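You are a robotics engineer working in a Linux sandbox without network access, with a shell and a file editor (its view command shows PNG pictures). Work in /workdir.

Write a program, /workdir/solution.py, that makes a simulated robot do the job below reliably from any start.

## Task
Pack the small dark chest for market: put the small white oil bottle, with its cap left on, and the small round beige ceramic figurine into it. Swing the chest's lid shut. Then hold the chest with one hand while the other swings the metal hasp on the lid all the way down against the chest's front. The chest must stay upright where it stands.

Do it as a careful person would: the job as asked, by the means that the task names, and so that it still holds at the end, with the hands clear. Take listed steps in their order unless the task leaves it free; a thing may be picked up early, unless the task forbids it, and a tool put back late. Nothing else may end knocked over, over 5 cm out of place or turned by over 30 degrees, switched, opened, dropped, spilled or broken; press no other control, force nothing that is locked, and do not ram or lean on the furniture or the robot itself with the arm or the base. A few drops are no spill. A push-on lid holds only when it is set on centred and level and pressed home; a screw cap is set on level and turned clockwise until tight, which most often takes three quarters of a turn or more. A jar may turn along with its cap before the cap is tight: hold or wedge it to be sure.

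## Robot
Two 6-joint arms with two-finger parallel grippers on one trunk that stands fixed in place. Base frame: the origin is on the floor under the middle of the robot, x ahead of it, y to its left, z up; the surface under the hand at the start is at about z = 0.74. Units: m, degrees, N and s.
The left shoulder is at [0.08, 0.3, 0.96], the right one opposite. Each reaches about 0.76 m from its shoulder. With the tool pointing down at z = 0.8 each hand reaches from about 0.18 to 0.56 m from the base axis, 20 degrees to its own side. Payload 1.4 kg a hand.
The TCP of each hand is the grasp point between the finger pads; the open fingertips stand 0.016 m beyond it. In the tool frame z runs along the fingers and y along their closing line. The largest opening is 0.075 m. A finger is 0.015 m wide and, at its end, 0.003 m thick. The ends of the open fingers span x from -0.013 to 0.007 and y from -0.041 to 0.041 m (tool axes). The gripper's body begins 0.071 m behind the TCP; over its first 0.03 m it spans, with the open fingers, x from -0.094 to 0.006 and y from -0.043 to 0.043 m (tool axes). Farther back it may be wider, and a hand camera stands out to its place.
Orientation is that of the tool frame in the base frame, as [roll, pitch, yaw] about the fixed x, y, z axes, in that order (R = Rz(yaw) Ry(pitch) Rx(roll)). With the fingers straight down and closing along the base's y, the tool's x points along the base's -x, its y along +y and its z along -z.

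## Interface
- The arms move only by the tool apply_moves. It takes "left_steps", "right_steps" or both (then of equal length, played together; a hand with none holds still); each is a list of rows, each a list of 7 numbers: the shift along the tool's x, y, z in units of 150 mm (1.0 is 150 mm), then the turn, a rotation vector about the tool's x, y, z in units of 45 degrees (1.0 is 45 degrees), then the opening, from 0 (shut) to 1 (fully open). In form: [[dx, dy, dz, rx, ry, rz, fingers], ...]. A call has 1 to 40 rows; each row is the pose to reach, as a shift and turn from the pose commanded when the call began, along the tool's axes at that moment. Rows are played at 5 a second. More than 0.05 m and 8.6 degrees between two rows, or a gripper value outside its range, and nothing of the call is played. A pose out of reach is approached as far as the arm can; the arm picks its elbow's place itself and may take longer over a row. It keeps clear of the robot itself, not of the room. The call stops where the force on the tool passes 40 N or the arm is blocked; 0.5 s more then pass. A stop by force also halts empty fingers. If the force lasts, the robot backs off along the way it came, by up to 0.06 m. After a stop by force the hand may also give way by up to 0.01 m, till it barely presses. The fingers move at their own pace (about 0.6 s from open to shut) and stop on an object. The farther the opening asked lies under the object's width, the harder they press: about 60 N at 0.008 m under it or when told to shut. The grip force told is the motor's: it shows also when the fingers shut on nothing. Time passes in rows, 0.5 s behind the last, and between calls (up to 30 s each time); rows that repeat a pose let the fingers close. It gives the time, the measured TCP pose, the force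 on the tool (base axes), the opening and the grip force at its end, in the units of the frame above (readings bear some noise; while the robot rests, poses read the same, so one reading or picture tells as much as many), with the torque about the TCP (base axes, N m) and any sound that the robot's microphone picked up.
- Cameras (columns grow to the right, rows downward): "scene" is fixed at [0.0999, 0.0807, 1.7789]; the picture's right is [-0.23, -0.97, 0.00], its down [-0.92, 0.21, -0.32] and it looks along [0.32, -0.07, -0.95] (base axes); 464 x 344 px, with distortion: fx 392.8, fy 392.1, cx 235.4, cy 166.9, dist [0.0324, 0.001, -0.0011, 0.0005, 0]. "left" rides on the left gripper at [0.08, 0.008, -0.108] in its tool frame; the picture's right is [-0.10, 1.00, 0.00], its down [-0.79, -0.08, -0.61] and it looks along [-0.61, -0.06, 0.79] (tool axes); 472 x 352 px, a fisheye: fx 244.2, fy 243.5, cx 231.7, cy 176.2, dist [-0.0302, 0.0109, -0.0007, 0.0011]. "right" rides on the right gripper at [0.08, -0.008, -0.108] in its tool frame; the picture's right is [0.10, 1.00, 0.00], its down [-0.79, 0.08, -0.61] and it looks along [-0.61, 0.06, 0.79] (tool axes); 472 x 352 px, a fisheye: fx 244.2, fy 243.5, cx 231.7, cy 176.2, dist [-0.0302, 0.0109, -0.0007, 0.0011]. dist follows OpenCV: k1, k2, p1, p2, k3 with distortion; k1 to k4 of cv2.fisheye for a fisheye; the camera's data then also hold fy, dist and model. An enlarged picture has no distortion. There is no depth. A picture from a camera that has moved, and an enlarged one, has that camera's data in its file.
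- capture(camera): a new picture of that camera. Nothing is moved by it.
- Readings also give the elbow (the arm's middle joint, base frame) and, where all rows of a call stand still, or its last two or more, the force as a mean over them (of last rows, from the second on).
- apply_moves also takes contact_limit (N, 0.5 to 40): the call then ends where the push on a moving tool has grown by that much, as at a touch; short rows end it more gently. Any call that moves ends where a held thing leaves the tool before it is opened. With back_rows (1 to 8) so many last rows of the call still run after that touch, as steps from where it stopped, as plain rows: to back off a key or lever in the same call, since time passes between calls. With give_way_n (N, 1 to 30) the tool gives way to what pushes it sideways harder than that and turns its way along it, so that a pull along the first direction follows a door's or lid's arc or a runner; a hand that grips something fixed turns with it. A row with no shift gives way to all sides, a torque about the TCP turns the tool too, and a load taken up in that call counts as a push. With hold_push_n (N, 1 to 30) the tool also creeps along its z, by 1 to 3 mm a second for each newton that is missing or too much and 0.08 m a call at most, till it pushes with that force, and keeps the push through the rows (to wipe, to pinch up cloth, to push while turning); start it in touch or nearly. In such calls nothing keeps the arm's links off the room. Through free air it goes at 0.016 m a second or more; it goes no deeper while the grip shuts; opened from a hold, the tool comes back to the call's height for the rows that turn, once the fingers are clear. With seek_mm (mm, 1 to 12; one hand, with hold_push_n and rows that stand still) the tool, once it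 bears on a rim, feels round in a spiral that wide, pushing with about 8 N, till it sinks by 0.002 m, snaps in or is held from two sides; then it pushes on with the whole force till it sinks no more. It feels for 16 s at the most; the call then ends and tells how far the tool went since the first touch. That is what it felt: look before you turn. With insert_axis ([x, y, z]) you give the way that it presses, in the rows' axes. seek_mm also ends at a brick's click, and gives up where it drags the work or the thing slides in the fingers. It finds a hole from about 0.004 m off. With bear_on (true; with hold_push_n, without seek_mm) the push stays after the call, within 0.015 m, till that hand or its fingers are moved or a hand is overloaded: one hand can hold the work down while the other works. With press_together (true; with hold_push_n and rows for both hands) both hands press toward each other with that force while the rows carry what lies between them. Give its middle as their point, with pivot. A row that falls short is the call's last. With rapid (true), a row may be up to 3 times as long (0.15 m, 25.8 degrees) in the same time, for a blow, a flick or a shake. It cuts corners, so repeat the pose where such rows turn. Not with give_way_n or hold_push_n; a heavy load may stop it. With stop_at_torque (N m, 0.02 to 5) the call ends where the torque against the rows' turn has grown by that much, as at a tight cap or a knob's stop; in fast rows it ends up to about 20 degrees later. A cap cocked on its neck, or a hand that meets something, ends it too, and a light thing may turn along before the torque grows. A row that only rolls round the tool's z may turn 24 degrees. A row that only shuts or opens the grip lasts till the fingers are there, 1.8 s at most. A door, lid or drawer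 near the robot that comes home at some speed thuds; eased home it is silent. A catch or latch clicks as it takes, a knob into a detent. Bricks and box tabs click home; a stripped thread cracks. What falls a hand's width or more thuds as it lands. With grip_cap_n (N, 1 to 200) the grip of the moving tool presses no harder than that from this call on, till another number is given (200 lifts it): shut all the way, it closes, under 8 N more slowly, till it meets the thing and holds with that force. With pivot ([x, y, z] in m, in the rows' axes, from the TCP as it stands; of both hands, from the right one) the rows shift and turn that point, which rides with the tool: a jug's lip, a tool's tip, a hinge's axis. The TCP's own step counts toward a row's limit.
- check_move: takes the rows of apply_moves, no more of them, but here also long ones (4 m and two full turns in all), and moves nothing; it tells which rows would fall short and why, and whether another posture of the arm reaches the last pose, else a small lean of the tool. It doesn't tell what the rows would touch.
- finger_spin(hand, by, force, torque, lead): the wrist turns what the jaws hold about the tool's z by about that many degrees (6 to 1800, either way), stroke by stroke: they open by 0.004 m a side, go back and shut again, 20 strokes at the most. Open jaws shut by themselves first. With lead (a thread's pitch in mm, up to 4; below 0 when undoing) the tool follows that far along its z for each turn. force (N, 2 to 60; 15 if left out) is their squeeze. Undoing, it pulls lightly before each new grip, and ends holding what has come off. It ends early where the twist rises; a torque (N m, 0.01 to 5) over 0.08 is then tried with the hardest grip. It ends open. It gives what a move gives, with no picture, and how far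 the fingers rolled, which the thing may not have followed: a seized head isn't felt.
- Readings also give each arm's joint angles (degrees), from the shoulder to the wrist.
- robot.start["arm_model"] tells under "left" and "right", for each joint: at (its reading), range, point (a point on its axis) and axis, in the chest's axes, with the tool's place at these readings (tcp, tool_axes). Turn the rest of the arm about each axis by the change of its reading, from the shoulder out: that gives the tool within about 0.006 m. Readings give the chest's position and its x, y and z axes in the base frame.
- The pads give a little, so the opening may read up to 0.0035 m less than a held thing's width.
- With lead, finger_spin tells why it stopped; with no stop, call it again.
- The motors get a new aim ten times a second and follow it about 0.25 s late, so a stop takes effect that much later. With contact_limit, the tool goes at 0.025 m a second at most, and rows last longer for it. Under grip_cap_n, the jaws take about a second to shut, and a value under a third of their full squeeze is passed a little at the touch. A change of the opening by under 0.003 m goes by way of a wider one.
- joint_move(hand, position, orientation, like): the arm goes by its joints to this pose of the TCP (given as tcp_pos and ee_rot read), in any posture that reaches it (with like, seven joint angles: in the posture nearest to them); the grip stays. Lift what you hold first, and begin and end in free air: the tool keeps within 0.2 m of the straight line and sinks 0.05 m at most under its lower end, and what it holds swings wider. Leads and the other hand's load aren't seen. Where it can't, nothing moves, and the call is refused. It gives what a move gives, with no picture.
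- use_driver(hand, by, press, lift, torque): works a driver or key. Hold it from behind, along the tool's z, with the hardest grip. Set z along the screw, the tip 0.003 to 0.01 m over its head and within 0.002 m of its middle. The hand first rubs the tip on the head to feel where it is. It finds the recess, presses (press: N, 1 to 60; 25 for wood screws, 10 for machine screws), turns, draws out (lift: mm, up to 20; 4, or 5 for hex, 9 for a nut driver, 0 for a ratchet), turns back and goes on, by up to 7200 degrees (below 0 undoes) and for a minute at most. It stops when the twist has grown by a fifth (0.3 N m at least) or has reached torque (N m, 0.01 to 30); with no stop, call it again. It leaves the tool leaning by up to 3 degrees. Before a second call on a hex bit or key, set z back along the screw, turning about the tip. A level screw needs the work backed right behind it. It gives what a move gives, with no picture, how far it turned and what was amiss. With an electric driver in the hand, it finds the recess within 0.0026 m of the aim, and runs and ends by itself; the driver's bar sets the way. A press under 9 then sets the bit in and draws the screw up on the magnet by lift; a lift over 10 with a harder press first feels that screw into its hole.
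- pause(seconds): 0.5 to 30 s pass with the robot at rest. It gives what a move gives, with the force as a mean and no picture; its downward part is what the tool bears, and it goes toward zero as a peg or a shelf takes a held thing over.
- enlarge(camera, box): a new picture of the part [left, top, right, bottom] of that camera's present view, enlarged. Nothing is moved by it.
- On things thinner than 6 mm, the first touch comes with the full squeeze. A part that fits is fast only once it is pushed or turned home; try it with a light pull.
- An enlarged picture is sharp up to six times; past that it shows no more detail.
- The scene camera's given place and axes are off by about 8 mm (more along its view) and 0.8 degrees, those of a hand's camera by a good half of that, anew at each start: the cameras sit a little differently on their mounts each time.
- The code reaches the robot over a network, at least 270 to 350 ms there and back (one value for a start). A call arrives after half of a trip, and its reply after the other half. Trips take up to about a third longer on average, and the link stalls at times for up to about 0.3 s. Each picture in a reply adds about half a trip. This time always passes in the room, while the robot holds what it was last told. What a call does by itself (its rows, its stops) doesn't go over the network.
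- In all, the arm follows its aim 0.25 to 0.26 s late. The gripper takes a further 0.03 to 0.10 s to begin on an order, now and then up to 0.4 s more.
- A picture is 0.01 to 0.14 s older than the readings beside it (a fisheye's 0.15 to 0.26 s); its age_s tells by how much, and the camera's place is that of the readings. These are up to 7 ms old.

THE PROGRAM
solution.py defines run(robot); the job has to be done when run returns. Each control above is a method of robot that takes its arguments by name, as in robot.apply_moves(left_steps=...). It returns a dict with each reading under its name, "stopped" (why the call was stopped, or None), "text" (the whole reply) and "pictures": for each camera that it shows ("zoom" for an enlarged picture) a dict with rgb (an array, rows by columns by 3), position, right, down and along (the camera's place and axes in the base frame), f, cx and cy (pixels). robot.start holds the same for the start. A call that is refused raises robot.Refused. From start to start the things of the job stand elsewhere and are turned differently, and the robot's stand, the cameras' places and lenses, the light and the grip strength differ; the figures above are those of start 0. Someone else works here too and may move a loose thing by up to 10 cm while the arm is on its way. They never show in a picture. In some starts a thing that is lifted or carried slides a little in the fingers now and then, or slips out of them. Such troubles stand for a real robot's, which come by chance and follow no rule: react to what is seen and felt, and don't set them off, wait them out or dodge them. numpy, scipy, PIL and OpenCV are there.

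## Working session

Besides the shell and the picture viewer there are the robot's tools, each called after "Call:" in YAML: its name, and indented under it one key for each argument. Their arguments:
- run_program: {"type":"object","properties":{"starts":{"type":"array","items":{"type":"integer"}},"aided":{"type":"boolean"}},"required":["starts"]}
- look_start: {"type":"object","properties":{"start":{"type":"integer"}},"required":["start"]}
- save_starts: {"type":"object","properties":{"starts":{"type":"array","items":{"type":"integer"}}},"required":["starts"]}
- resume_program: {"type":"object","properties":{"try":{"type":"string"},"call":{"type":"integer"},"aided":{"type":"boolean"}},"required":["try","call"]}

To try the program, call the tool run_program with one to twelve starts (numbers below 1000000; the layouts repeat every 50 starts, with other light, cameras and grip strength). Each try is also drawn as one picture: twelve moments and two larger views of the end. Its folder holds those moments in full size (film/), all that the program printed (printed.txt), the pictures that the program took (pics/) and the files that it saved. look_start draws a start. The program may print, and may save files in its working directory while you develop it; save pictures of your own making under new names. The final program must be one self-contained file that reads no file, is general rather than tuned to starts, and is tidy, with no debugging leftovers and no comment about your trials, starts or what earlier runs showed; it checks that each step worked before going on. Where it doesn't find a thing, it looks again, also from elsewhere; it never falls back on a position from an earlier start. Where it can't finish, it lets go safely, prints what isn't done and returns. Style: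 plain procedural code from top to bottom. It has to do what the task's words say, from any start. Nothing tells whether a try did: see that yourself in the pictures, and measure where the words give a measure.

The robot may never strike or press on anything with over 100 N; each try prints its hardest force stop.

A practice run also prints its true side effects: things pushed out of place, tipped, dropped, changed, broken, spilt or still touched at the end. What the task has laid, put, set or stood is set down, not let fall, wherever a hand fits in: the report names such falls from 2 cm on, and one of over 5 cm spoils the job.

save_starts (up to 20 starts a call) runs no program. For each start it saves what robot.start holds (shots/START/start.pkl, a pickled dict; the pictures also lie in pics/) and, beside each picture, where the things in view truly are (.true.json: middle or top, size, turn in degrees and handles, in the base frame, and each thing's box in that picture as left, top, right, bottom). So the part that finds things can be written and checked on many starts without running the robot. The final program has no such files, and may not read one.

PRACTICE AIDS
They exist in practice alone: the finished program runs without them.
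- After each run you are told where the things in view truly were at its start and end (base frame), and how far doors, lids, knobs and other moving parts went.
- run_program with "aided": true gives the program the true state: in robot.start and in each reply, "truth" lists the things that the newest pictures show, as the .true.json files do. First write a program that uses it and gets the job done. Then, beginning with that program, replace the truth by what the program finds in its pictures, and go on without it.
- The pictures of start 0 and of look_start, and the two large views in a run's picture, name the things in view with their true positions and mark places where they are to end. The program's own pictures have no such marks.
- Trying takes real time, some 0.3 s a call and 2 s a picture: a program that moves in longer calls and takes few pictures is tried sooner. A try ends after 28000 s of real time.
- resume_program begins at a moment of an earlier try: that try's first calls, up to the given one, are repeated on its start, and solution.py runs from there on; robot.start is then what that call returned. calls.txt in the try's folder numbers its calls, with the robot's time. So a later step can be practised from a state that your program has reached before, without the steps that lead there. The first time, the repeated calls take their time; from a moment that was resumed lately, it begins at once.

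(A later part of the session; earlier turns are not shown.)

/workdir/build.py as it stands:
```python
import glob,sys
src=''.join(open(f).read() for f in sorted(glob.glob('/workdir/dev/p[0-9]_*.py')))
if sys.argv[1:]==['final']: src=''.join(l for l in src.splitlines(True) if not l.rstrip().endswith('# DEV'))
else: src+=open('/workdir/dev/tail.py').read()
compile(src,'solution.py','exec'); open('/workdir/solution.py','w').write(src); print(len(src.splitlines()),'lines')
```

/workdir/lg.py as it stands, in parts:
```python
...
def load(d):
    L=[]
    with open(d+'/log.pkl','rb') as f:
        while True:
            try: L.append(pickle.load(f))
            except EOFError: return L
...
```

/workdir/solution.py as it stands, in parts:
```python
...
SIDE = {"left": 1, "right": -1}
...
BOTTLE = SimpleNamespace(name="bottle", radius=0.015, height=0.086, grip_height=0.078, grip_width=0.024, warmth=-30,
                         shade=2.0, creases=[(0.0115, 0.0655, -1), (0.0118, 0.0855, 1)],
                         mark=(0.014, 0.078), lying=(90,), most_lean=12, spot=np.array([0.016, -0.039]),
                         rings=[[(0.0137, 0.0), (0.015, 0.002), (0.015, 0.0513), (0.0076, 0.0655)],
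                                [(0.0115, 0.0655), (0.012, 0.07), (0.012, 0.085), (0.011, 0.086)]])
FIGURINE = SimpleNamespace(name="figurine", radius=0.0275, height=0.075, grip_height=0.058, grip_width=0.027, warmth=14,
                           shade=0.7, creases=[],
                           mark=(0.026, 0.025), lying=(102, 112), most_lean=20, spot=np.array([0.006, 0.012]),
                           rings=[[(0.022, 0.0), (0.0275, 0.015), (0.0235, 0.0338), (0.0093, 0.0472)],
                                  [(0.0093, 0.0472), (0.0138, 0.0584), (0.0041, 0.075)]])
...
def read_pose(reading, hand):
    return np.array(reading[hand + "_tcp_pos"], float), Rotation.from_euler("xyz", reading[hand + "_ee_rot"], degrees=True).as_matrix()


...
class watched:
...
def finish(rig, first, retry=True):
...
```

```bash
cd /workdir; cat > mkres2.py <<'E'
from lg import *
import base64,zlib,os
L=load('runs/053_start256'); st=[x for x in L if x[0]==74][0][4]
start={k:v for k,v in L[0][3].items() if k!='truth'}; start['pictures']={c:dict(p,rgb=p['rgb']*0) for c,p in start['pictures'].items()}
st=dict(st,seen={'bottle':st['seen']['bottle'][1],'figurine':st['seen']['figurine'][1]},load=None)
os.system('python3 build.py')
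open('solution.py','a').write('''
import base64, zlib
def run(robot):
    robot = watched(robot); now = robot.start
    st, robot.start = pickle.loads(zlib.decompress(base64.b64decode(%r)))
    rig = robot.rig = SimpleNamespace(robot=robot, reading=now, **st)
    rig.seen = {t.name: (t, rig.seen[t.name]) for t in (BOTTLE, FIGURINE)}
    rig.command = {hand: read_pose(now, hand) for hand in SIDE}
    finish(rig, 1, retry=False)
'''%(base64.b64encode(zlib.compress(pickle.dumps((st,start))))))
E
python3 mkres2.py; cat lg.py
```

```text
1495 lines
from v1 import *
def load(d):
    L=[]
    with open(d+'/log.pkl','rb') as f:
        while True:
            try: L.append(pickle.load(f))
            except EOFError: return L
def rigs(L):
    "yield (n,name,k,r,rig) with rig as it was at the call"
    reading=L[0][3]
    for n,name,k,r,st in L:
        if 'left_tcp_pos' in r: reading=r
        if st is not None: yield n,name,k,r,SimpleNamespace(reading=reading,**st)
def ht(C,R): z=C[1].T@R[:,2]; return '%4.0f/%3.0f'%(heading_of(z),np.degrees(np.arccos(-z[2])))
if __name__=='__main__':
    L=load(sys.argv[1]); a,b=int(sys.argv[2]),int(sys.argv[3])
    for n,name,k,r,rig in rigs(L):
        if a<=n<=b and name=='apply_moves':
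            for h in SIDE:
                if h+'_steps' in k:
                    P=true_pose(rig,h); print(n,h,len(k[h+'_steps']),'t',r['time'],(into(rig.chest,P[0])*1000).round(1),ht(rig.chest,P[1]),'F',r[h+'_wrist_force'],'o',r[h+'_opening'],joints_for(h,read_pose(r,h)).round())
                    if len(sys.argv)>4:
                        for row in k[h+'_steps']:
                            Q=chain(rig.command[h],(np.array(row[:3])*.15,turn(np.array(row[3:6])*45))); print('     ',(into(rig.chest,Q[0]+rig.drift[h][0])*1000).round(1),ht(rig.chest,Q[1]@rig.drift[h][1]))
```

Call:
resume_program:
  try: "052_start256"
  call: 62
  aided: true

```text
start 256: the program ran to its end; ended at 491 s after 123 calls; force stops 0; side effects: none; picture: runs/054_start256/film.png
truly, at the start (base frame, m): cream hen figurine middle [0.628, 0.117, 0.777], turned -89.0 degrees; small dark chest middle [0.431, 0.038, 0.807], turned -132.0 degrees; small oil bottle middle [0.384, -0.086, 0.781], turned -135.0 degrees; chest lid middle [0.493, -0.019, 0.922], turned to 100.0 degrees (shut 0.0, open 100.0); chest hasp middle [0.509, -0.034, 1.0], turned to 120.0 degrees (shut 0.0, open 120.0); marker pen middle [0.453, -0.296, 0.749], turned -127.0 degrees; lid middle [0.384, -0.086, 0.818], turned -135.0 degrees; opened carton front flap middle [0.569, -0.545, 0.985], turned to -0.0 degrees (shut 0.0, open 150.0); opened carton left flap middle [0.636, -0.521, 0.989], turned to -0.0 degrees (shut 0.0, open 150.0); opened fondant carton middle [0.643, -0.612, 0.863], turned -132.0 degrees; blue liner sheet middle [0.643, -0.612, 0.973]; top wax paper sheet middle [0.227, -0.641, 0.741]; middle wax paper sheet middle [0.225, -0.642, 0.741]; bottom wax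 paper sheet middle [0.223, -0.643, 0.74]; opened carton right flap middle [0.6, -0.66, 0.989], turned to -0.0 degrees (shut 0.0, open 150.0)
truly, at the end (base frame, m): small dark chest middle [0.431, 0.041, 0.807], turned -133.0 degrees; chest lid middle [0.435, 0.037, 0.896], turned to -0.0 degrees (shut 0.0, open 100.0); chest hasp middle [0.394, 0.074, 0.854], turned to -0.0 degrees (shut 0.0, open 120.0); top wax paper sheet middle [0.227, -0.641, 0.741]; middle wax paper sheet middle [0.225, -0.642, 0.741]; bottom wax paper sheet middle [0.223, -0.643, 0.74]; yellow-ended wooden block middle [0.21, -0.807, 0.797], turned -180.0 degrees; opened carton front flap middle [0.569, -0.545, 0.985], turned to -0.0 degrees (shut 0.0, open 150.0); kitchen scale middle [-0.067, -0.548, 0.749], turned -135.0 degrees; plain wooden block middle [0.202, -0.82, 0.759], turned 178.0 degrees; marker pen middle [0.453, -0.296, 0.749], turned -127.0 degrees; opened carton right flap middle [0.6, -0.66, 0.989], turned to -0.0 degrees (shut 0.0, open 150.0); opened carton left flap middle [0.636, -0.521, 0.989], turned to -0.0 degrees (shut 0.0, open 150.0); blue liner sheet middle [0.643, -0.612, 0.973]
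truly, parts that move: chest lid turns from 0 (shut) to 100 (open) degrees: 100 at the start, -0 to 100 on the way, -0 at the end; chest hasp turns from 0 (shut) to 120 (open) degrees: 120 at the start, -0 to 120 on the way, -0 at the end; opened carton front flap turns from 0 (shut) to 150 (open) degrees: -0 at the start, -0 to -0 on the way, -0 at the end; opened carton left flap turns from 0 (shut) to 150 (open) degrees: -0 at the start, -0 to -0 on the way, -0 at the end; opened carton right flap turns from 0 (shut) to 150 (open) degrees: -0 at the start, -0 to -0 on the way, -0 at the end
Done.
```

```bash
cd /workdir; awk '$1<=48' runs/054_start256/notes.txt | cut -c1-170
```

```text
0 t178       TRUTH chest [435.5 34.0 740.0] yaw -42.0 tilt 0 bottle [-0.0 -35.0 48.0] tilt 0 fig [119.4 108.8 37.0] tilt 0 lid 100.0 hasp 120.0
0 t178 ===== packing the figurine
1 t178 lids ((100 0.953 239) (90 0.715 179) (80 0.699 175) (70 0.723 165) (0 0.66 117))
1 t178 scene chest [432.9 22.4 739.9] -42.5 0.953 239 100
3 t178 sight figurine scene ([596.0 22.6 735.8] [-0.005 0.002 1.000]) 0.6 42 
3 t178 plan grip figurine left 0.0841 [-14.8 70.1 38.4 38.8 -59.9 53.4] -87.4 65
5 t202 sight chest left [1.4 5.2 1.1] [-6.0 2.3 2.4] 0.784 86.3
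6 t202 sight figurine left ([594.3 23.8 737.6] [0.028 0.035 0.999]) 0.672 62.5 
6 t202 plan grip figurine left 0.0776 [-14.9 64.9 50.1 25.2 -56.6 45.1] -82.1 65
8 t215 go left [-0.956 0.392 -0.969] 0.298 1
9 t215 sight figurine left ([597.7 26.8 743.1] [0.021 0.059 0.998]) 0.554 51.5 
11 t219 go left [0.527 -0.556 -0.674] 0.279 1
12 t219 sight figurine left ([597.6 25.1 743.1] [0.002 0.077 0.997]) 0.655 59.6 
13 t222 go left [-0.8 -2.0 1.4] 0.229 0
14 t222 sight figurine left ([596.1 23.6 743.1] [0.004 0.050 0.999]) 0.581 52.3 
18 t228 go left [-0.577 0.309 -0.459] 0.096 2
19 t231       TRUTH fig [118.6 106.8 38.0] tilt 0
19 t231 gripped 0.0254 [47.7 -0.1 32.3] [-0.884 0.011 -0.468]
20 t236       TRUTH fig [46.3 160.1 68.0] tilt 1
21 t236 sight figurine left ([576.9 117.8 771.9] [0.031 0.000 1.000]) 0.857 60.8 
21 t236 held [0.880 0.389 -1.806] [-0.896 0.004 -0.444] 0.0254
22 t241       TRUTH fig [43.4 158.9 53.0] tilt 5
23 t241 sight chest left [-2.5 -6.9 -9.9] [2.2 3.7 -3.0] 0.697 46
24 t241 sight figurine left ([569.0 111.9 752.9] [0.087 -0.037 0.996]) 0.901 64.9 
24 t241 held [0.350 -0.254 -0.206] [-0.892 0.007 -0.451] 0.0254
24 t241 set down 0.000788 [583.2 115.3 740.2] [0.004 0.006 1.000] [-14.8 45.3 96.8 -23.9 -17.5 9.2]
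25 t245       TRUTH fig [45.8 165.1 54.0] tilt 1
26 t246       TRUTH fig [47.3 166.4 56.0] tilt 1
28 t249       TRUTH fig [47.4 167.8 58.0] tilt 1
28 t249 go left [-1.482 0.455 -1.943] 0.486 2
29 t252       TRUTH fig [49.6 168.4 38.0] tilt 1
29 t252 go left [0.318 0.055 0.757] 0.176 0
29 t252 letgo figurine
30 t254       TRUTH fig [50.3 169.1 37.0] tilt 0
32 t257 sight chest left [-1.910 1.172 1.954] [1.433 -0.733 0.191] 0.776 56.6
34 t264 lids ((100 0.951 241) (90 0.729 187) (80 0.695 177) (70 0.716 161) (0 0.653 118))
34 t264 scene chest [432.8 22.5 740.2] -42.5 0.951 241 100
36 t264 sight figurine scene ([586.1 114.5 735.8] [-0.007 -0.002 1.000]) 0.896 62.7 
36 t264 plan grip figurine left 0.018 [-17.5 50.7 63.6 31.9 -9.6 14.0] -34.5 35
38 t283 sight chest left [2.4 0.4 5.0] [0.361 0.347 -0.104] 0.796 95.5
39 t283 sight figurine left ([584.7 117.7 741.1] [0.012 -0.022 1.000]) 0.897 76.2 
39 t283 plan grip figurine left 0.018 [-17.3 50.5 64.0 31.7 -9.6 14.0] -34.3 35
40 t293 go left [-0.768 -0.351 -1.965] 0.409 0
41 t293 sight figurine left ([585.0 118.9 741.6] [0.032 -0.033 0.999]) 0.76 75.3 
42 t296 go left [-0.535 -0.407 -0.180] 0.228 0
43 t296 sight figurine left ([585.7 118.2 741.7] [0.013 -0.020 1.000]) 0.687 66.7 
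44 t298 go left [-0.535 0.249 -1.038] 0.0351 0
45 t302       TRUTH fig [51.0 169.8 38.0] tilt 0
45 t302 gripped 0.0257 [30.2 0.6 51.2] [-0.591 -0.009 -0.806]
46 t304       TRUTH fig [42.4 166.0 55.0] tilt 2
47 t304 sight figurine left ([576.6 121.1 760.9] [0.035 -0.011 0.999]) 0.751 58.6 
47 t304 held [2.5 -0.6 -0.4] [-0.581 0.001 -0.814] 0.0257
48 t312       TRUTH fig [2.4 11.6 209.0] tilt 1
```

View /workdir/runs/054_start256/film.png

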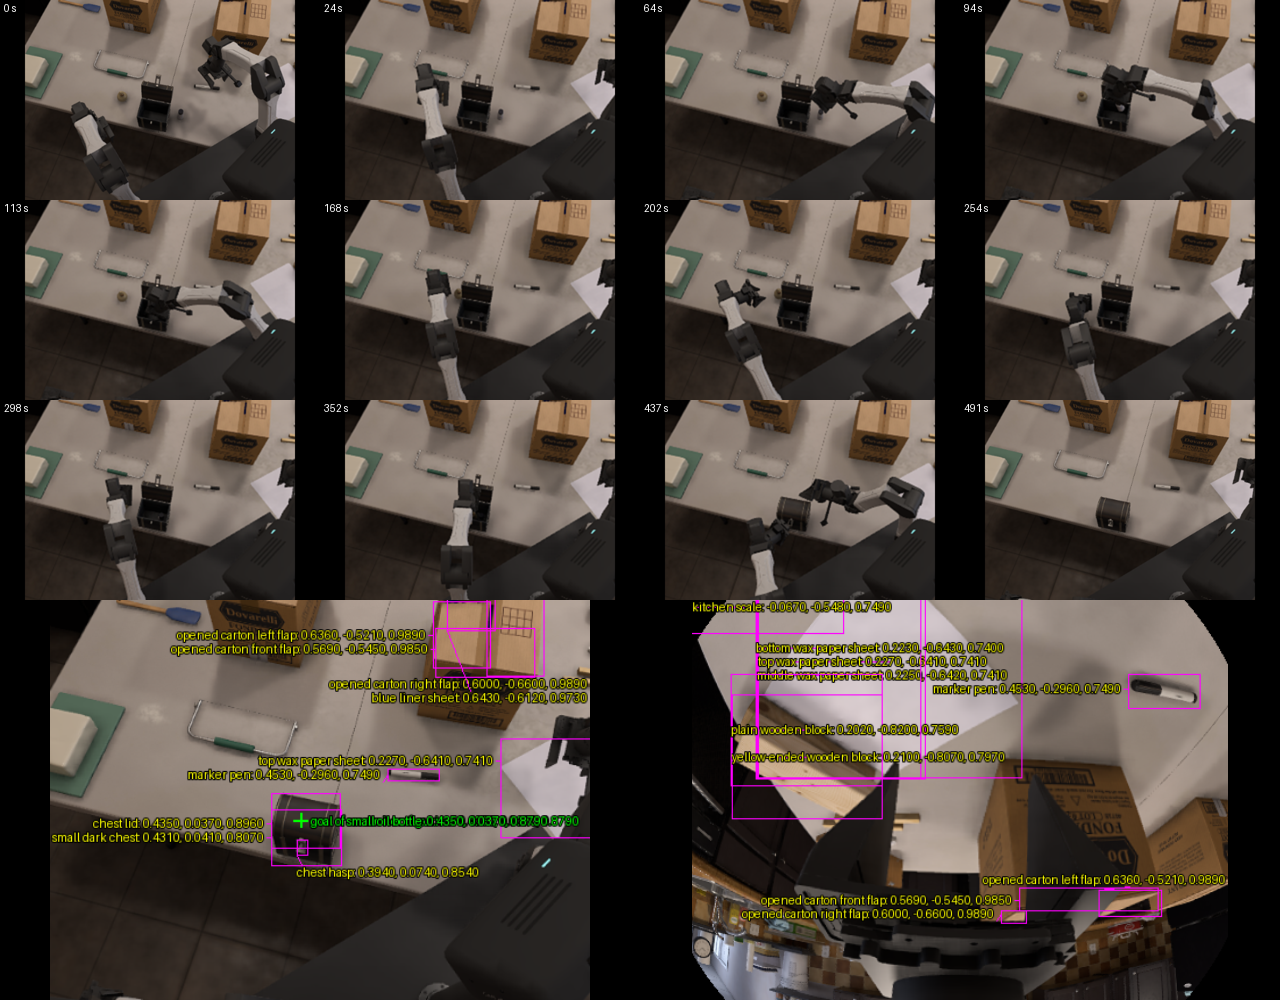

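```bash
cd /workdir; python3 build.py; cp -r dev dev_054; python3 - <<'E'
import glob,re,collections
c=collections.Counter()
for d in glob.glob('runs/*'):
    m=re.match(r'runs/(\d+)_start(\d+)',d)
    if m and int(m[1])>=36: c[int(m[2])%50]+=1
print(sorted(((c[l],l) for l in range(40))))
E
cat t44.py; df -h . | tail -1
```

```text
1495 lines
[(0, 0), (0, 9), (0, 11), (0, 13), (0, 14), (0, 16), (0, 18), (0, 19), (0, 21), (0, 22), (0, 24), (0, 29), (0, 30), (0, 35), (0, 37), (1, 1), (1, 2), (1, 4), (1, 5), (1, 7), (1, 15), (1, 17), (1, 20), (1, 26), (1, 27), (1, 28), (1, 32), (1, 33), (1, 38), (2, 3), (2, 8), (2, 10), (2, 23), (3, 12), (3, 31), (4, 36), (5, 34), (6, 39), (8, 6), (10, 25)]
import glob,re,sys
for f in sorted(glob.glob(sys.argv[1]+'/notes.txt')):
    z={}; out=[]; 
    for l in open(f):
        w=l.split()
        if 'TRUTH' in l:
            for k in('bottle','fig'):
                m=re.search(k+r' \[(\S+) (\S+) (\S+)\] tilt (\d+)',l)
                if m: z[k]=(round(float(m[1])),round(float(m[2])),round(float(m[3])),int(m[4]))
        elif len(w)>2 and w[2]=='letgo': out.append('%s%s'%(w[3][0],z.get('bottle' if w[3]=='bottle' else 'fig')))
        elif '===== packing the fig' in l: out.append('-> %s |'%(z.get('bottle'),))
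        elif '===== shutting' in l: out.append('-> %s b%s'%(z.get('fig'),z.get('bottle')))
    print(f.split('/')[1],*out)
/dev/vda        252G  7.6G   74G  10% /
```

Call:
run_program:
  starts: [400,409,411,413,414,416,418,419,421,422,424,429]
  aided: true

```text
start 400: the program ran to its end; ended at 308 s after 130 calls; force stops 0; side effects: none; picture: runs/055_start400/film.png
truly, at the start (base frame, m): cream hen figurine middle [0.372, 0.266, 0.777], turned -150.0 degrees; small dark chest middle [0.425, 0.097, 0.807], turned -97.0 degrees; small oil bottle middle [0.432, -0.106, 0.781], turned -90.0 degrees; chest lid middle [0.509, 0.087, 0.922], turned to 100.0 degrees (shut 0.0, open 100.0); chest hasp middle [0.53, 0.084, 1.0], turned to 120.0 degrees (shut 0.0, open 120.0); lid middle [0.432, -0.106, 0.818], turned -90.0 degrees; wire bow middle [0.648, 0.3, 0.75], turned -90.0 degrees; marker pen middle [0.63, -0.206, 0.749], turned -82.0 degrees; front end fondant slice middle [0.41, 0.735, 0.784], turned -90.0 degrees; second fondant slice middle [0.45, 0.735, 0.784], turned -90.0 degrees
truly, at the end (base frame, m): small dark chest middle [0.421, 0.095, 0.807], turned -94.0 degrees; chest lid middle [0.427, 0.095, 0.896], turned to -0.0 degrees (shut 0.0, open 100.0); chest hasp middle [0.372, 0.099, 0.854], turned to -0.0 degrees (shut 0.0, open 120.0); kitchen scale middle [0.44, -0.735, 0.749], turned -90.0 degrees; green plastic board middle [0.49, 0.735, 0.746], turned -90.0 degrees
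truly, parts that move: chest lid turns from 0 (shut) to 100 (open) degrees: 100 at the start, -0 to 100 on the way, -0 at the end; chest hasp turns from 0 (shut) to 120 (open) degrees: 120 at the start, -0 to 120 on the way, -0 at the end; kitchen scale tare button slides from 0 (shut) to 2 (open) mm: -0 at the start, -0 to -0 on the way, -0 at the end; opened carton front flap turns from 0 (shut) to 150 (open) degrees: -0 at the start, -0 to -0 on the way, -0 at the end; opened carton left flap turns from 0 (shut) to 150 (open) degrees: -0 at the start, -0 to -0 on the way, -0 at the end
Done.

start 409: the program ran to its end; ended at 309 s after 136 calls; force stops 0; side effects: none; picture: runs/055_start409/film.png
truly, at the start (base frame, m): cream hen figurine middle [0.456, 0.239, 0.777], turned -89.0 degrees; small dark chest middle [0.473, 0.006, 0.807], turned -101.0 degrees; small oil bottle middle [0.463, -0.12, 0.781], turned -90.0 degrees; chest lid middle [0.556, -0.01, 0.922], turned to 100.0 degrees (shut 0.0, open 100.0); chest hasp middle [0.577, -0.015, 1.0], turned to 120.0 degrees (shut 0.0, open 120.0); lid middle [0.463, -0.12, 0.818], turned -90.0 degrees; wire bow middle [0.598, 0.35, 0.75], turned -90.0 degrees; marker pen middle [0.661, -0.22, 0.749], turned -82.0 degrees; top wax paper sheet middle [0.664, -0.543, 0.741]; middle wax paper sheet middle [0.663, -0.545, 0.741]; bottom wax paper sheet middle [0.662, -0.547, 0.74]; kitchen scale middle [0.39, -0.685, 0.749], turned -90.0 degrees
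truly, at the end (base frame, m): small dark chest middle [0.473, 0.006, 0.807], turned -102.0 degrees; chest lid middle [0.479, 0.005, 0.896], turned to -0.0 degrees (shut 0.0, open 100.0); chest hasp middle [0.425, 0.017, 0.854], turned to -0.0 degrees (shut 0.0, open 120.0); kitchen scale tare button middle [0.314, -0.74, 0.759], slid to -0.0 (shut 0.0, open 0.002); kitchen scale middle [0.39, -0.685, 0.749], turned -90.0 degrees; third fondant slice middle [0.44, 0.785, 0.784], turned -90.0 degrees; green plastic board middle [0.44, 0.785, 0.746], turned -90.0 degrees; rear end fondant slice middle [0.48, 0.785, 0.784], turned -90.0 degrees; wire bow middle [0.598, 0.35, 0.75], turned -90.0 degrees
truly, parts that move: chest lid turns from 0 (shut) to 100 (open) degrees: 100 at the start, -0 to 100 on the way, -0 at the end; chest hasp turns from 0 (shut) to 120 (open) degrees: 120 at the start, -0 to 120 on the way, -0 at the end; opened carton front flap turns from 0 (shut) to 150 (open) degrees: -0 at the start, -0 to -0 on the way, -0 at the end; opened carton left flap turns from 0 (shut) to 150 (open) degrees: -0 at the start, -0 to -0 on the way, -0 at the end; kitchen scale tare button slides from 0 (shut) to 2 (open) mm: -0 at the start, -0 to -0 on the way, -0 at the end; opened carton right flap turns from 0 (shut) to 150 (open) degrees: -0 at the start, -0 to -0 on the way, -0 at the end; opened carton torn flap turns from 0 (shut) to 150 (open) degrees: -0 at the start, -0 to -0 on the way, -0 at the end
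Done.

start 411: the program ran to its end; ended at 308 s after 130 calls; force stops 0; side effects: none; picture: runs/055_start411/film.png
truly, at the start (base frame, m): cream hen figurine middle [0.489, 0.253, 0.777], turned -82.0 degrees; small dark chest middle [0.432, 0.05, 0.807], turned -90.0 degrees; small oil bottle middle [0.398, -0.12, 0.781], turned -90.0 degrees; chest lid middle [0.516, 0.05, 0.922], turned to 100.0 degrees (shut 0.0, open 100.0); chest hasp middle [0.538, 0.05, 1.0], turned to 120.0 degrees (shut 0.0, open 120.0); lid middle [0.398, -0.12, 0.818], turned -90.0 degrees; wire bow middle [0.648, 0.35, 0.75], turned -90.0 degrees; marker pen middle [0.596, -0.22, 0.749], turned -82.0 degrees; kitchen scale middle [0.44, -0.685, 0.749], turned -90.0 degrees; top wax paper sheet middle [0.714, -0.543, 0.741]; middle wax paper sheet middle [0.713, -0.545, 0.741]; bottom wax paper sheet middle [0.712, -0.547, 0.74]
truly, at the end (base frame, m): small dark chest middle [0.431, 0.05, 0.807], turned -89.0 degrees; chest lid middle [0.437, 0.05, 0.896], turned to -0.0 degrees (shut 0.0, open 100.0); chest hasp middle [0.381, 0.049, 0.854], turned to -0.0 degrees (shut 0.0, open 120.0); kitchen scale middle [0.44, -0.685, 0.749], turned -90.0 degrees; second fondant slice middle [0.45, 0.785, 0.784], turned -90.0 degrees; third fondant slice middle [0.49, 0.785, 0.784], turned -90.0 degrees; green plastic board middle [0.49, 0.785, 0.746], turned -90.0 degrees
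truly, parts that move: chest lid turns from 0 (shut) to 100 (open) degrees: 100 at the start, -0 to 100 on the way, -0 at the end; chest hasp turns from 0 (shut) to 120 (open) degrees: 120 at the start, -0 to 120 on the way, -0 at the end; kitchen scale tare button slides from 0 (shut) to 2 (open) mm: -0 at the start, -0 to -0 on the way, -0 at the end; taped carton front flap turns from 0 (shut) to 150 (open) degrees: -0 at the start, -0 to -0 on the way, -0 at the end; opened carton left flap turns from 0 (shut) to 150 (open) degrees: -0 at the start, -0 to -0 on the way, -0 at the end
Done.

start 413: the program ran to its end; ended at 318 s after 142 calls; force stops 0; side effects: none; picture: runs/055_start413/film.png
truly, at the start (base frame, m): cream hen figurine middle [0.373, 0.256, 0.777], turned -15.0 degrees; small dark chest middle [0.549, 0.05, 0.807], turned -90.0 degrees; small oil bottle middle [0.515, -0.12, 0.781], turned -90.0 degrees; chest lid middle [0.633, 0.05, 0.922], turned to 100.0 degrees (shut 0.0, open 100.0); chest hasp middle [0.655, 0.05, 1.0], turned to 120.0 degrees (shut 0.0, open 120.0); lid middle [0.515, -0.12, 0.818], turned -90.0 degrees; wire bow middle [0.648, 0.35, 0.75], turned -90.0 degrees; marker pen middle [0.713, -0.22, 0.749], turned -82.0 degrees; kitchen scale middle [0.44, -0.685, 0.749], turned -90.0 degrees; top wax paper sheet middle [0.714, -0.543, 0.741]; middle wax paper sheet middle [0.713, -0.545, 0.741]; bottom wax paper sheet middle [0.712, -0.547, 0.74]
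truly, at the end (base frame, m): small dark chest middle [0.547, 0.05, 0.807], turned -90.0 degrees; chest lid middle [0.553, 0.05, 0.896], turned to -0.0 degrees (shut 0.0, open 100.0); chest hasp middle [0.498, 0.05, 0.854], turned to -0.0 degrees (shut 0.0, open 120.0); front end fondant slice middle [0.41, 0.785, 0.784], turned -90.0 degrees; kitchen scale middle [0.44, -0.685, 0.749], turned -90.0 degrees; second fondant slice middle [0.45, 0.785, 0.784], turned -90.0 degrees; third fondant slice middle [0.49, 0.785, 0.784], turned -90.0 degrees; green plastic board middle [0.49, 0.785, 0.746], turned -90.0 degrees; rear end fondant slice middle [0.53, 0.785, 0.784], turned -90.0 degrees
truly, parts that move: chest lid turns from 0 (shut) to 100 (open) degrees: 100 at the start, -0 to 100 on the way, -0 at the end; chest hasp turns from 0 (shut) to 120 (open) degrees: 120 at the start, -0 to 120 on the way, -0 at the end; opened carton front flap turns from 0 (shut) to 150 (open) degrees: -0 at the start, -0 to -0 on the way, -0 at the end; opened carton left flap turns from 0 (shut) to 150 (open) degrees: -0 at the start, -0 to -0 on the way, -0 at the end; kitchen scale tare button slides from 0 (shut) to 2 (open) mm: -0 at the start, -0 to -0 on the way, -0 at the end; taped carton front flap turns from 0 (shut) to 150 (open) degrees: -0 at the start, -0 to -0 on the way, -0 at the end; taped carton right flap turns from 0 (shut) to 150 (open) degrees: -0 at the start, -0 to -0 on the way, -0 at the end; taped carton left flap turns from 0 (shut) to 150 (open) degrees: -0 at the start, -0 to -0 on the way, -0 at the end
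Done.

start 414: the program ran to its end; ended at 410 s after 167 calls; force stops 0; side effects: none; picture: runs/055_start414/film.png
truly, at the start (base frame, m): cream hen figurine middle [0.365, 0.102, 0.777], turned -57.0 degrees; small dark chest middle [0.415, -0.082, 0.807], turned -84.0 degrees; small oil bottle middle [0.382, -0.21, 0.781], turned -90.0 degrees; chest lid middle [0.499, -0.073, 0.922], turned to 100.0 degrees (shut 0.0, open 100.0); chest hasp middle [0.52, -0.071, 1.0], turned to 120.0 degrees (shut 0.0, open 120.0); lid middle [0.382, -0.21, 0.818], turned -90.0 degrees; wire bow middle [0.598, 0.3, 0.75], turned -90.0 degrees; marker pen middle [0.58, -0.31, 0.749], turned -82.0 degrees; top wax paper sheet middle [0.664, -0.593, 0.741]; middle wax paper sheet middle [0.663, -0.595, 0.741]; bottom wax paper sheet middle [0.662, -0.597, 0.74]; second fondant slice middle [0.4, 0.735, 0.784], turned -90.0 degrees; front end fondant slice middle [0.36, 0.735, 0.784], turned -90.0 degrees; third fondant slice middle [0.44, 0.735, 0.784], turned -90.0 degrees
truly, at the end (base frame, m): small dark chest middle [0.412, -0.081, 0.807], turned -86.0 degrees; chest lid middle [0.418, -0.081, 0.896], turned to -0.0 degrees (shut 0.0, open 100.0); chest hasp middle [0.363, -0.084, 0.854], turned to -0.0 degrees (shut 0.0, open 120.0); kitchen scale middle [0.39, -0.735, 0.749], turned -90.0 degrees; kitchen scale tare button middle [0.314, -0.79, 0.759], slid to -0.0 (shut 0.0, open 0.002); third fondant slice middle [0.44, 0.735, 0.784], turned -90.0 degrees; green plastic board middle [0.44, 0.735, 0.746], turned -90.0 degrees; rear end fondant slice middle [0.48, 0.735, 0.784], turned -90.0 degrees; wire bow middle [0.598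, 0.3, 0.75], turned -90.0 degrees
truly, parts that move: chest lid turns from 0 (shut) to 100 (open) degrees: 100 at the start, -0 to 100 on the way, -0 at the end; chest hasp turns from 0 (shut) to 120 (open) degrees: 120 at the start, -0 to 120 on the way, -0 at the end; opened carton front flap turns from 0 (shut) to 150 (open) degrees: -0 at the start, -0 to -0 on the way, -0 at the end; opened carton left flap turns from 0 (shut) to 150 (open) degrees: -0 at the start, -0 to -0 on the way, -0 at the end; taped carton front flap turns from 0 (shut) to 150 (open) degrees: -0 at the start, -0 to -0 on the way, -0 at the end; kitchen scale tare button slides from 0 (shut) to 2 (open) mm: -0 at the start, -0 to -0 on the way, -0 at the end
Done.

start 416: the program ran to its end; ended at 309 s after 136 calls; force stops 0; side effects: none; picture: runs/055_start416/film.png
truly, at the start (base frame, m): cream hen figurine middle [0.355, 0.087, 0.777], turned -111.0 degrees; small dark chest middle [0.478, -0.035, 0.807], turned -79.0 degrees; small oil bottle middle [0.448, -0.17, 0.781], turned -90.0 degrees; chest lid middle [0.561, -0.019, 0.922], turned to 100.0 degrees (shut 0.0, open 100.0); chest hasp middle [0.582, -0.015, 1.0], turned to 120.0 degrees (shut 0.0, open 120.0); lid middle [0.448, -0.17, 0.818], turned -90.0 degrees; wire bow middle [0.598, 0.3, 0.75], turned -90.0 degrees; marker pen middle [0.646, -0.27, 0.749], turned -82.0 degrees; top wax paper sheet middle [0.664, -0.593, 0.741]; middle wax paper sheet middle [0.663, -0.595, 0.741]; bottom wax paper sheet middle [0.662, -0.597, 0.74]; second fondant slice middle [0.4, 0.735, 0.784], turned -90.0 degrees; front end fondant slice middle [0.36, 0.735, 0.784], turned -90.0 degrees
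truly, at the end (base frame, m): small dark chest middle [0.477, -0.036, 0.807], turned -79.0 degrees; chest lid middle [0.483, -0.035, 0.896], turned to -0.0 degrees (shut 0.0, open 100.0); chest hasp middle [0.428, -0.046, 0.854], turned to -0.0 degrees (shut 0.0, open 120.0); kitchen scale middle [0.39, -0.735, 0.749], turned -90.0 degrees; kitchen scale tare button middle [0.314, -0.79, 0.759], slid to -0.0 (shut 0.0, open 0.002); second fondant slice middle [0.4, 0.735, 0.784], turned -90.0 degrees; third fondant slice middle [0.44, 0.735, 0.784], turned -90.0 degrees; green plastic board middle [0.44, 0.735, 0.746], turned -90.0 degrees; rear end fondant slice middle [0.48, 0.735, 0.784], turned -90.0 degrees
truly, parts that move: chest lid turns from 0 (shut) to 100 (open) degrees: 100 at the start, -0 to 100 on the way, -0 at the end; chest hasp turns from 0 (shut) to 120 (open) degrees: 120 at the start, -0 to 120 on the way, -0 at the end; opened carton front flap turns from 0 (shut) to 150 (open) degrees: -0 at the start, -0 to -0 on the way, -0 at the end; opened carton left flap turns from 0 (shut) to 150 (open) degrees: -0 at the start, -0 to -0 on the way, -0 at the end; taped carton front flap turns from 0 (shut) to 150 (open) degrees: -0 at the start, -0 to -0 on the way, -0 at the end; taped carton right flap turns from 0 (shut) to 150 (open) degrees: -0 at the start, -0 to -0 on the way, -0 at the end; kitchen scale tare button slides from 0 (shut) to 2 (open) mm: -0 at the start, -0 to -0 on the way, -0 at the end
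Done.

start 418: the program ran to its end; ended at 317 s after 143 calls; force stops 0; side effects: none; picture: runs/055_start418/film.png
truly, at the start (base frame, m): cream hen figurine middle [0.422, 0.236, 0.777], turned 99.0 degrees; small dark chest middle [0.536, 0.025, 0.807], turned -97.0 degrees; small oil bottle middle [0.523, -0.17, 0.781], turned -90.0 degrees; chest lid middle [0.62, 0.014, 0.922], turned to 100.0 degrees (shut 0.0, open 100.0); chest hasp middle [0.641, 0.011, 1.0], turned to 120.0 degrees (shut 0.0, open 120.0); lid middle [0.523, -0.17, 0.818], turned -90.0 degrees; wire bow middle [0.698, 0.3, 0.75], turned -90.0 degrees; marker pen middle [0.721, -0.27, 0.749], turned -82.0 degrees
truly, at the end (base frame, m): small dark chest middle [0.535, 0.026, 0.807], turned -98.0 degrees; chest lid middle [0.541, 0.025, 0.896], turned to -0.0 degrees (shut 0.0, open 100.0); chest hasp middle [0.486, 0.032, 0.854], turned to -0.0 degrees (shut 0.0, open 120.0); front end fondant slice middle [0.46, 0.735, 0.784], turned -90.0 degrees; second fondant slice middle [0.5, 0.735, 0.784], turned -90.0 degrees; third fondant slice middle [0.54, 0.735, 0.784], turned -90.0 degrees; kitchen scale middle [0.49, -0.735, 0.749], turned -90.0 degrees; green plastic board middle [0.54, 0.735, 0.746], turned -90.0 degrees; rear end fondant slice middle [0.58, 0.735, 0.784], turned -90.0 degrees
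truly, parts that move: chest lid turns from 0 (shut) to 100 (open) degrees: 100 at the start, -0 to 100 on the way, -0 at the end; chest hasp turns from 0 (shut) to 120 (open) degrees: 120 at the start, -0 to 120 on the way, -0 at the end; kitchen scale tare button slides from 0 (shut) to 2 (open) mm: -0 at the start, -0 to -0 on the way, -0 at the end; opened carton front flap turns from 0 (shut) to 150 (open) degrees: -0 at the start, -0 to -0 on the way, -0 at the end; opened carton left flap turns from 0 (shut) to 150 (open) degrees: -0 at the start, -0 to -0 on the way, -0 at the end; opened carton right flap turns from 0 (shut) to 150 (open) degrees: -0 at the start, -0 to -0 on the way, -0 at the end
Done.

start 419: the program ran to its end; ended at 360 s after 150 calls; force stops 0; side effects: none; picture: runs/055_start419/film.png
truly, at the start (base frame, m): cream hen figurine middle [0.352, 0.066, 0.777], turned -56.0 degrees; small dark chest middle [0.443, -0.069, 0.807], turned -86.0 degrees; small oil bottle middle [0.432, -0.22, 0.781], turned -90.0 degrees; chest lid middle [0.527, -0.063, 0.922], turned to 100.0 degrees (shut 0.0, open 100.0); chest hasp middle [0.549, -0.062, 1.0], turned to 120.0 degrees (shut 0.0, open 120.0); lid middle [0.432, -0.22, 0.818], turned -90.0 degrees; wire bow middle [0.648, 0.3, 0.75], turned -90.0 degrees; marker pen middle [0.63, -0.32, 0.749], turned -82.0 degrees; front end fondant slice middle [0.41, 0.735, 0.784], turned -90.0 degrees; second fondant slice middle [0.45, 0.735, 0.784], turned -90.0 degrees
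truly, at the end (base frame, m): small dark chest middle [0.438, -0.072, 0.807], turned -84.0 degrees; chest lid middle [0.444, -0.072, 0.896], turned to -0.0 degrees (shut 0.0, open 100.0); chest hasp middle [0.389, -0.077, 0.854], turned to -0.0 degrees (shut 0.0, open 120.0); front end fondant slice middle [0.41, 0.735, 0.784], turned -90.0 degrees; second fondant slice middle [0.45, 0.735, 0.784], turned -90.0 degrees; kitchen scale middle [0.44, -0.735, 0.749], turned -90.0 degrees; third fondant slice middle [0.49, 0.735, 0.784], turned -90.0 degrees; green plastic board middle [0.49, 0.735, 0.746], turned -90.0 degrees; rear end fondant slice middle [0.53, 0.735, 0.784], turned -90.0 degrees
truly, parts that move: chest lid turns from 0 (shut) to 100 (open) degrees: 100 at the start, -0 to 100 on the way, -0 at the end; chest hasp turns from 0 (shut) to 120 (open) degrees: 120 at the start, -0 to 120 on the way, -0 at the end; kitchen scale tare button slides from 0 (shut) to 2 (open) mm: -0 at the start, -0 to -0 on the way, -0 at the end; taped carton front flap turns from 0 (shut) to 150 (open) degrees: -0 at the start, -0 to -0 on the way, -0 at the end; opened carton left flap turns from 0 (shut) to 150 (open) degrees: -0 at the start, -0 to -0 on the way, -0 at the end; opened carton front flap turns from 0 (shut) to 150 (open) degrees: -0 at the start, -0 to -0 on the way, -0 at the end
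packing the figurine: the figurine is no longer where it was seen
Done.

start 421: the program ran to its end; ended at 339 s after 144 calls; force stops 0; side effects: none; picture: runs/055_start421/film.png
truly, at the start (base frame, m): cream hen figurine middle [0.397, 0.186, 0.777], turned 73.0 degrees; small dark chest middle [0.435, -0.003, 0.807], turned -96.0 degrees; small oil bottle middle [0.395, -0.22, 0.781], turned -90.0 degrees; chest lid middle [0.519, -0.012, 0.922], turned to 100.0 degrees (shut 0.0, open 100.0); chest hasp middle [0.54, -0.014, 1.0], turned to 120.0 degrees (shut 0.0, open 120.0); lid middle [0.395, -0.22, 0.818], turned -90.0 degrees; marker pen middle [0.593, -0.32, 0.749], turned -82.0 degrees; wire bow middle [0.648, 0.25, 0.75], turned -90.0 degrees; front end fondant slice middle [0.41, 0.685, 0.784], turned -90.0 degrees; second fondant slice middle [0.45, 0.685, 0.784], turned -90.0 degrees; third fondant slice middle [0.49, 0.685, 0.784], turned -90.0 degrees; rear end fondant slice middle [0.53, 0.685, 0.784], turned -90.0 degrees; green plastic board middle [0.49, 0.685, 0.746], turned -90.0 degrees
truly, at the end (base frame, m): small dark chest middle [0.433, -0.002, 0.807], turned -97.0 degrees; chest lid middle [0.439, -0.003, 0.896], turned to -0.0 degrees (shut 0.0, open 100.0); chest hasp middle [0.384, 0.004, 0.854], turned to -0.0 degrees (shut 0.0, open 120.0); front end fondant slice middle [0.41, 0.685, 0.784], turned -90.0 degrees; second fondant slice middle [0.45, 0.685, 0.784], turned -90.0 degrees; third fondant slice middle [0.49, 0.685, 0.784], turned -90.0 degrees; green plastic board middle [0.49, 0.685, 0.746], turned -90.0 degrees; rear end fondant slice middle [0.53, 0.685, 0.784], turned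 -90.0 degrees; kitchen scale middle [0.44, -0.785, 0.749], turned -90.0 degrees
truly, parts that move: chest lid turns from 0 (shut) to 100 (open) degrees: 100 at the start, -0 to 100 on the way, -0 at the end; chest hasp turns from 0 (shut) to 120 (open) degrees: 120 at the start, -0 to 120 on the way, -0 at the end; opened carton front flap turns from 0 (shut) to 150 (open) degrees: -0 at the start, -0 to -0 on the way, -0 at the end; opened carton left flap turns from 0 (shut) to 150 (open) degrees: -0 at the start, -0 to -0 on the way, -0 at the end
Done.

start 422: the program ran to its end; ended at 369 s after 155 calls; force stops 0; side effects: none; picture: runs/055_start422/film.png
truly, at the start (base frame, m): cream hen figurine middle [0.362, 0.038, 0.777], turned -52.0 degrees; small dark chest middle [0.466, -0.083, 0.807], turned -90.0 degrees; small oil bottle middle [0.432, -0.253, 0.781], turned -90.0 degrees; chest lid middle [0.55, -0.083, 0.922], turned to 100.0 degrees (shut 0.0, open 100.0); chest hasp middle [0.572, -0.083, 1.0], turned to 120.0 degrees (shut 0.0, open 120.0); lid middle [0.432, -0.253, 0.818], turned -90.0 degrees; wire bow middle [0.648, 0.25, 0.75], turned -90.0 degrees; marker pen middle [0.63, -0.353, 0.749], turned -82.0 degrees; front end fondant slice middle [0.41, 0.685, 0.784], turned -90.0 degrees; second fondant slice middle [0.45, 0.685, 0.784], turned -90.0 degrees; third fondant slice middle [0.49, 0.685, 0.784], turned -90.0 degrees; rear end fondant slice middle [0.53, 0.685, 0.784], turned -90.0 degrees; green plastic board middle [0.49, 0.685, 0.746], turned -90.0 degrees
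truly, at the end (base frame, m): small dark chest middle [0.464, -0.083, 0.807], turned -91.0 degrees; chest lid middle [0.47, -0.084, 0.896], turned to -0.0 degrees (shut 0.0, open 100.0); chest hasp middle [0.414, -0.082, 0.854], turned to -0.0 degrees (shut 0.0, open 120.0); front end fondant slice middle [0.41, 0.685, 0.784], turned -90.0 degrees; second fondant slice middle [0.45, 0.685, 0.784], turned -90.0 degrees; third fondant slice middle [0.49, 0.685, 0.784], turned -90.0 degrees; green plastic board middle [0.49, 0.685, 0.746], turned -90.0 degrees; rear end fondant slice middle [0.53, 0.685, 0.784], turned -90.0 degrees; kitchen scale middle [0.44, -0.785, 0.749], turned -90.0 degrees
truly, parts that move: chest lid turns from 0 (shut) to 100 (open) degrees: 100 at the start, -0 to 100 on the way, -0 at the end; chest hasp turns from 0 (shut) to 120 (open) degrees: 120 at the start, -0 to 120 on the way, -0 at the end; opened carton front flap turns from 0 (shut) to 150 (open) degrees: -0 at the start, -0 to -0 on the way, -0 at the end; opened carton left flap turns from 0 (shut) to 150 (open) degrees: -0 at the start, -0 to -0 on the way, -0 at the end; opened carton right flap turns from 0 (shut) to 150 (open) degrees: -0 at the start, -0 to -0 on the way, -0 at the end
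packing the figurine: the figurine is no longer where it was seen
Done.

start 424: the program ran to its end; ended at 311 s after 137 calls; force stops 0; side effects: none; picture: runs/055_start424/film.png
truly, at the start (base frame, m): cream hen figurine middle [0.477, 0.248, 0.777], turned 50.0 degrees; small dark chest middle [0.491, -0.028, 0.807], turned -87.0 degrees; small oil bottle middle [0.506, -0.17, 0.781], turned -90.0 degrees; chest lid middle [0.575, -0.024, 0.922], turned to 100.0 degrees (shut 0.0, open 100.0); chest hasp middle [0.597, -0.023, 1.0], turned to 120.0 degrees (shut 0.0, open 120.0); lid middle [0.506, -0.17, 0.818], turned -90.0 degrees; wire bow middle [0.648, 0.3, 0.75], turned -90.0 degrees; marker pen middle [0.704, -0.27, 0.749], turned -82.0 degrees; front end fondant slice middle [0.41, 0.735, 0.784], turned -90.0 degrees; second fondant slice middle [0.45, 0.735, 0.784], turned -90.0 degrees
truly, at the end (base frame, m): small dark chest middle [0.49, -0.029, 0.807], turned -87.0 degrees; chest lid middle [0.496, -0.028, 0.896], turned to -0.0 degrees (shut 0.0, open 100.0); chest hasp middle [0.44, -0.031, 0.854], turned to -0.0 degrees (shut 0.0, open 120.0); front end fondant slice middle [0.41, 0.735, 0.784], turned -90.0 degrees; kitchen scale tare button middle [0.364, -0.79, 0.759], slid to -0.0 (shut 0.0, open 0.002); kitchen scale middle [0.44, -0.735, 0.749], turned -90.0 degrees; second fondant slice middle [0.45, 0.735, 0.784], turned -90.0 degrees; third fondant slice middle [0.49, 0.735, 0.784], turned -90.0 degrees; green plastic board middle [0.49, 0.735, 0.746], turned -90.0 degrees; rear end fondant slice middle [0.53, 0.735, 0.784], turned -90.0 degrees
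truly, parts that move: chest lid turns from 0 (shut) to 100 (open) degrees: 100 at the start, -0 to 100 on the way, -0 at the end; chest hasp turns from 0 (shut) to 120 (open) degrees: 120 at the start, -0 to 120 on the way, -0 at the end; opened carton front flap turns from 0 (shut) to 150 (open) degrees: -0 at the start, -0 to -0 on the way, -0 at the end; opened carton left flap turns from 0 (shut) to 150 (open) degrees: -0 at the start, -0 to -0 on the way, -0 at the end; taped carton front flap turns from 0 (shut) to 150 (open) degrees: -0 at the start, -0 to -0 on the way, -0 at the end; taped carton right flap turns from 0 (shut) to 150 (open) degrees: -0 at the start, -0 to -0 on the way, -0 at the end; kitchen scale tare button slides from 0 (shut) to 2 (open) mm: -0 at the start, -0 to -0 on the way, -0 at the end
Done.

start 429: the program ran to its end; ended at 305 s after 127 calls; force stops 0; side effects: none; picture: runs/055_start429/film.png
truly, at the start (base frame, m): cream hen figurine middle [0.498, 0.439, 0.777], turned 153.0 degrees; small dark chest middle [0.466, 0.184, 0.807], turned -90.0 degrees; small oil bottle middle [0.432, 0.014, 0.781], turned -90.0 degrees; chest lid middle [0.55, 0.184, 0.922], turned to 100.0 degrees (shut 0.0, open 100.0); chest hasp middle [0.572, 0.184, 1.0], turned to 120.0 degrees (shut 0.0, open 120.0); front end fondant slice middle [0.41, 0.785, 0.784], turned -90.0 degrees; second fondant slice middle [0.45, 0.785, 0.784], turned -90.0 degrees; lid middle [0.432, 0.014, 0.818], turned -90.0 degrees; third fondant slice middle [0.49, 0.785, 0.784], turned -90.0 degrees; green plastic board middle [0.49, 0.785, 0.746], turned -90.0 degrees; marker pen middle [0.63, -0.086, 0.749], turned -82.0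 degrees; kitchen scale middle [0.44, -0.685, 0.749], turned -90.0 degrees; top wax paper sheet middle [0.714, -0.543, 0.741]; middle wax paper sheet middle [0.713, -0.545, 0.741]; bottom wax paper sheet middle [0.712, -0.547, 0.74]
truly, at the end (base frame, m): small dark chest middle [0.462, 0.184, 0.807], turned -89.0 degrees; chest lid middle [0.468, 0.184, 0.896], turned to -0.0 degrees (shut 0.0, open 100.0); chest hasp middle [0.412, 0.183, 0.854], turned to -0.0 degrees (shut 0.0, open 120.0); kitchen scale middle [0.44, -0.685, 0.749], turned -90.0 degrees; green plastic board middle [0.49, 0.785, 0.746], turned -90.0 degrees
truly, parts that move: chest lid turns from 0 (shut) to 100 (open) degrees: 100 at the start, -0 to 100 on the way, -0 at the end; chest hasp turns from 0 (shut) to 120 (open) degrees: 120 at the start, -0 to 120 on the way, -0 at the end; kitchen scale tare button slides from 0 (shut) to 2 (open) mm: -0 at the start, -0 to -0 on the way, -0 at the end; taped carton front flap turns from 0 (shut) to 150 (open) degrees: -0 at the start, -0 to -0 on the way, -0 at the end; taped carton right flap turns from 0 (shut) to 150 (open) degrees: -0 at the start, -0 to -0 on the way, -0 at the end; taped carton left flap turns from 0 (shut) to 150 (open) degrees: -0 at the start, -0 to -0 on the way, -0 at the end
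Done.
```

```bash
cd /workdir; python3 t44.py 'runs/055*'; grep -h "!!!!!\|STOP" runs/055*/notes.txt | cut -c1-150
```

```text
055_start400 b(12, -32, 49, 3) -> (12, -34, 48, 0) | f(8, 16, 51, 4) -> (15, 16, 44, 0) b(12, -34, 48, 0)
055_start409 b(20, -32, 61, 1) -> (19, -31, 48, 0) | f(5, 16, 57, 3) -> (4, 18, 44, 0) b(18, -31, 48, 0)
055_start411 b(-3, -31, 49, 1) -> (-4, -30, 48, 0) | f(10, 15, 55, 4) -> (8, 15, 44, 0) b(-4, -30, 48, 0)
055_start413 b(21, -31, 58, 1) -> (21, -30, 48, 0) | f(3, 15, 58, 2) -> (0, 14, 44, 0) b(21, -30, 48, 0)
055_start414 b(21, -33, 54, 2) -> (20, -32, 48, 0) | f(5, 9, 54, 4) -> (-1, 8, 44, 0) b(21, -32, 48, 0)
055_start416 b(18, -34, 59, 2) -> (17, -32, 48, 0) | f(4, 10, 51, 1) -> (1, 10, 44, 0) b(17, -32, 48, 0)
055_start418 b(14, -32, 67, 6) -> (11, -29, 48, 0) | f(9, 15, 55, 7) -> (2, 16, 44, 0) b(11, -29, 48, 0)
055_start419 b(1, -32, 50, 2) -> (0, -34, 48, 0) | f(8, 19, 47, 5) -> (5, 20, 44, 0) b(0, -32, 48, 0)
055_start421 b(0, -28, 49, 2) -> (0, -28, 48, 0) | f(-1, 21, 51, 3) -> (9, 21, 44, 0) b(-1, -30, 48, 0)
055_start422 b(18, -32, 60, 1) -> (21, -28, 48, 0) | f(11, 16, 56, 8) -> (2, 16, 44, 0) b(21, -28, 48, 0)
055_start424 b(21, -32, 57, 1) -> (21, -30, 48, 0) | f(10, 16, 57, 4) -> (7, 15, 44, 0) b(20, -30, 48, 0)
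055_start429 b(12, -33, 50, 2) -> (17, -32, 48, 0) | f(7, 16, 53, 3) -> (12, 16, 44, 0) b(17, -32, 48, 0)
52 t125 !!!!! packing the figurine the figurine is no longer where it was seen
53 t124 !!!!! packing the figurine the figurine is no longer where it was seen
```

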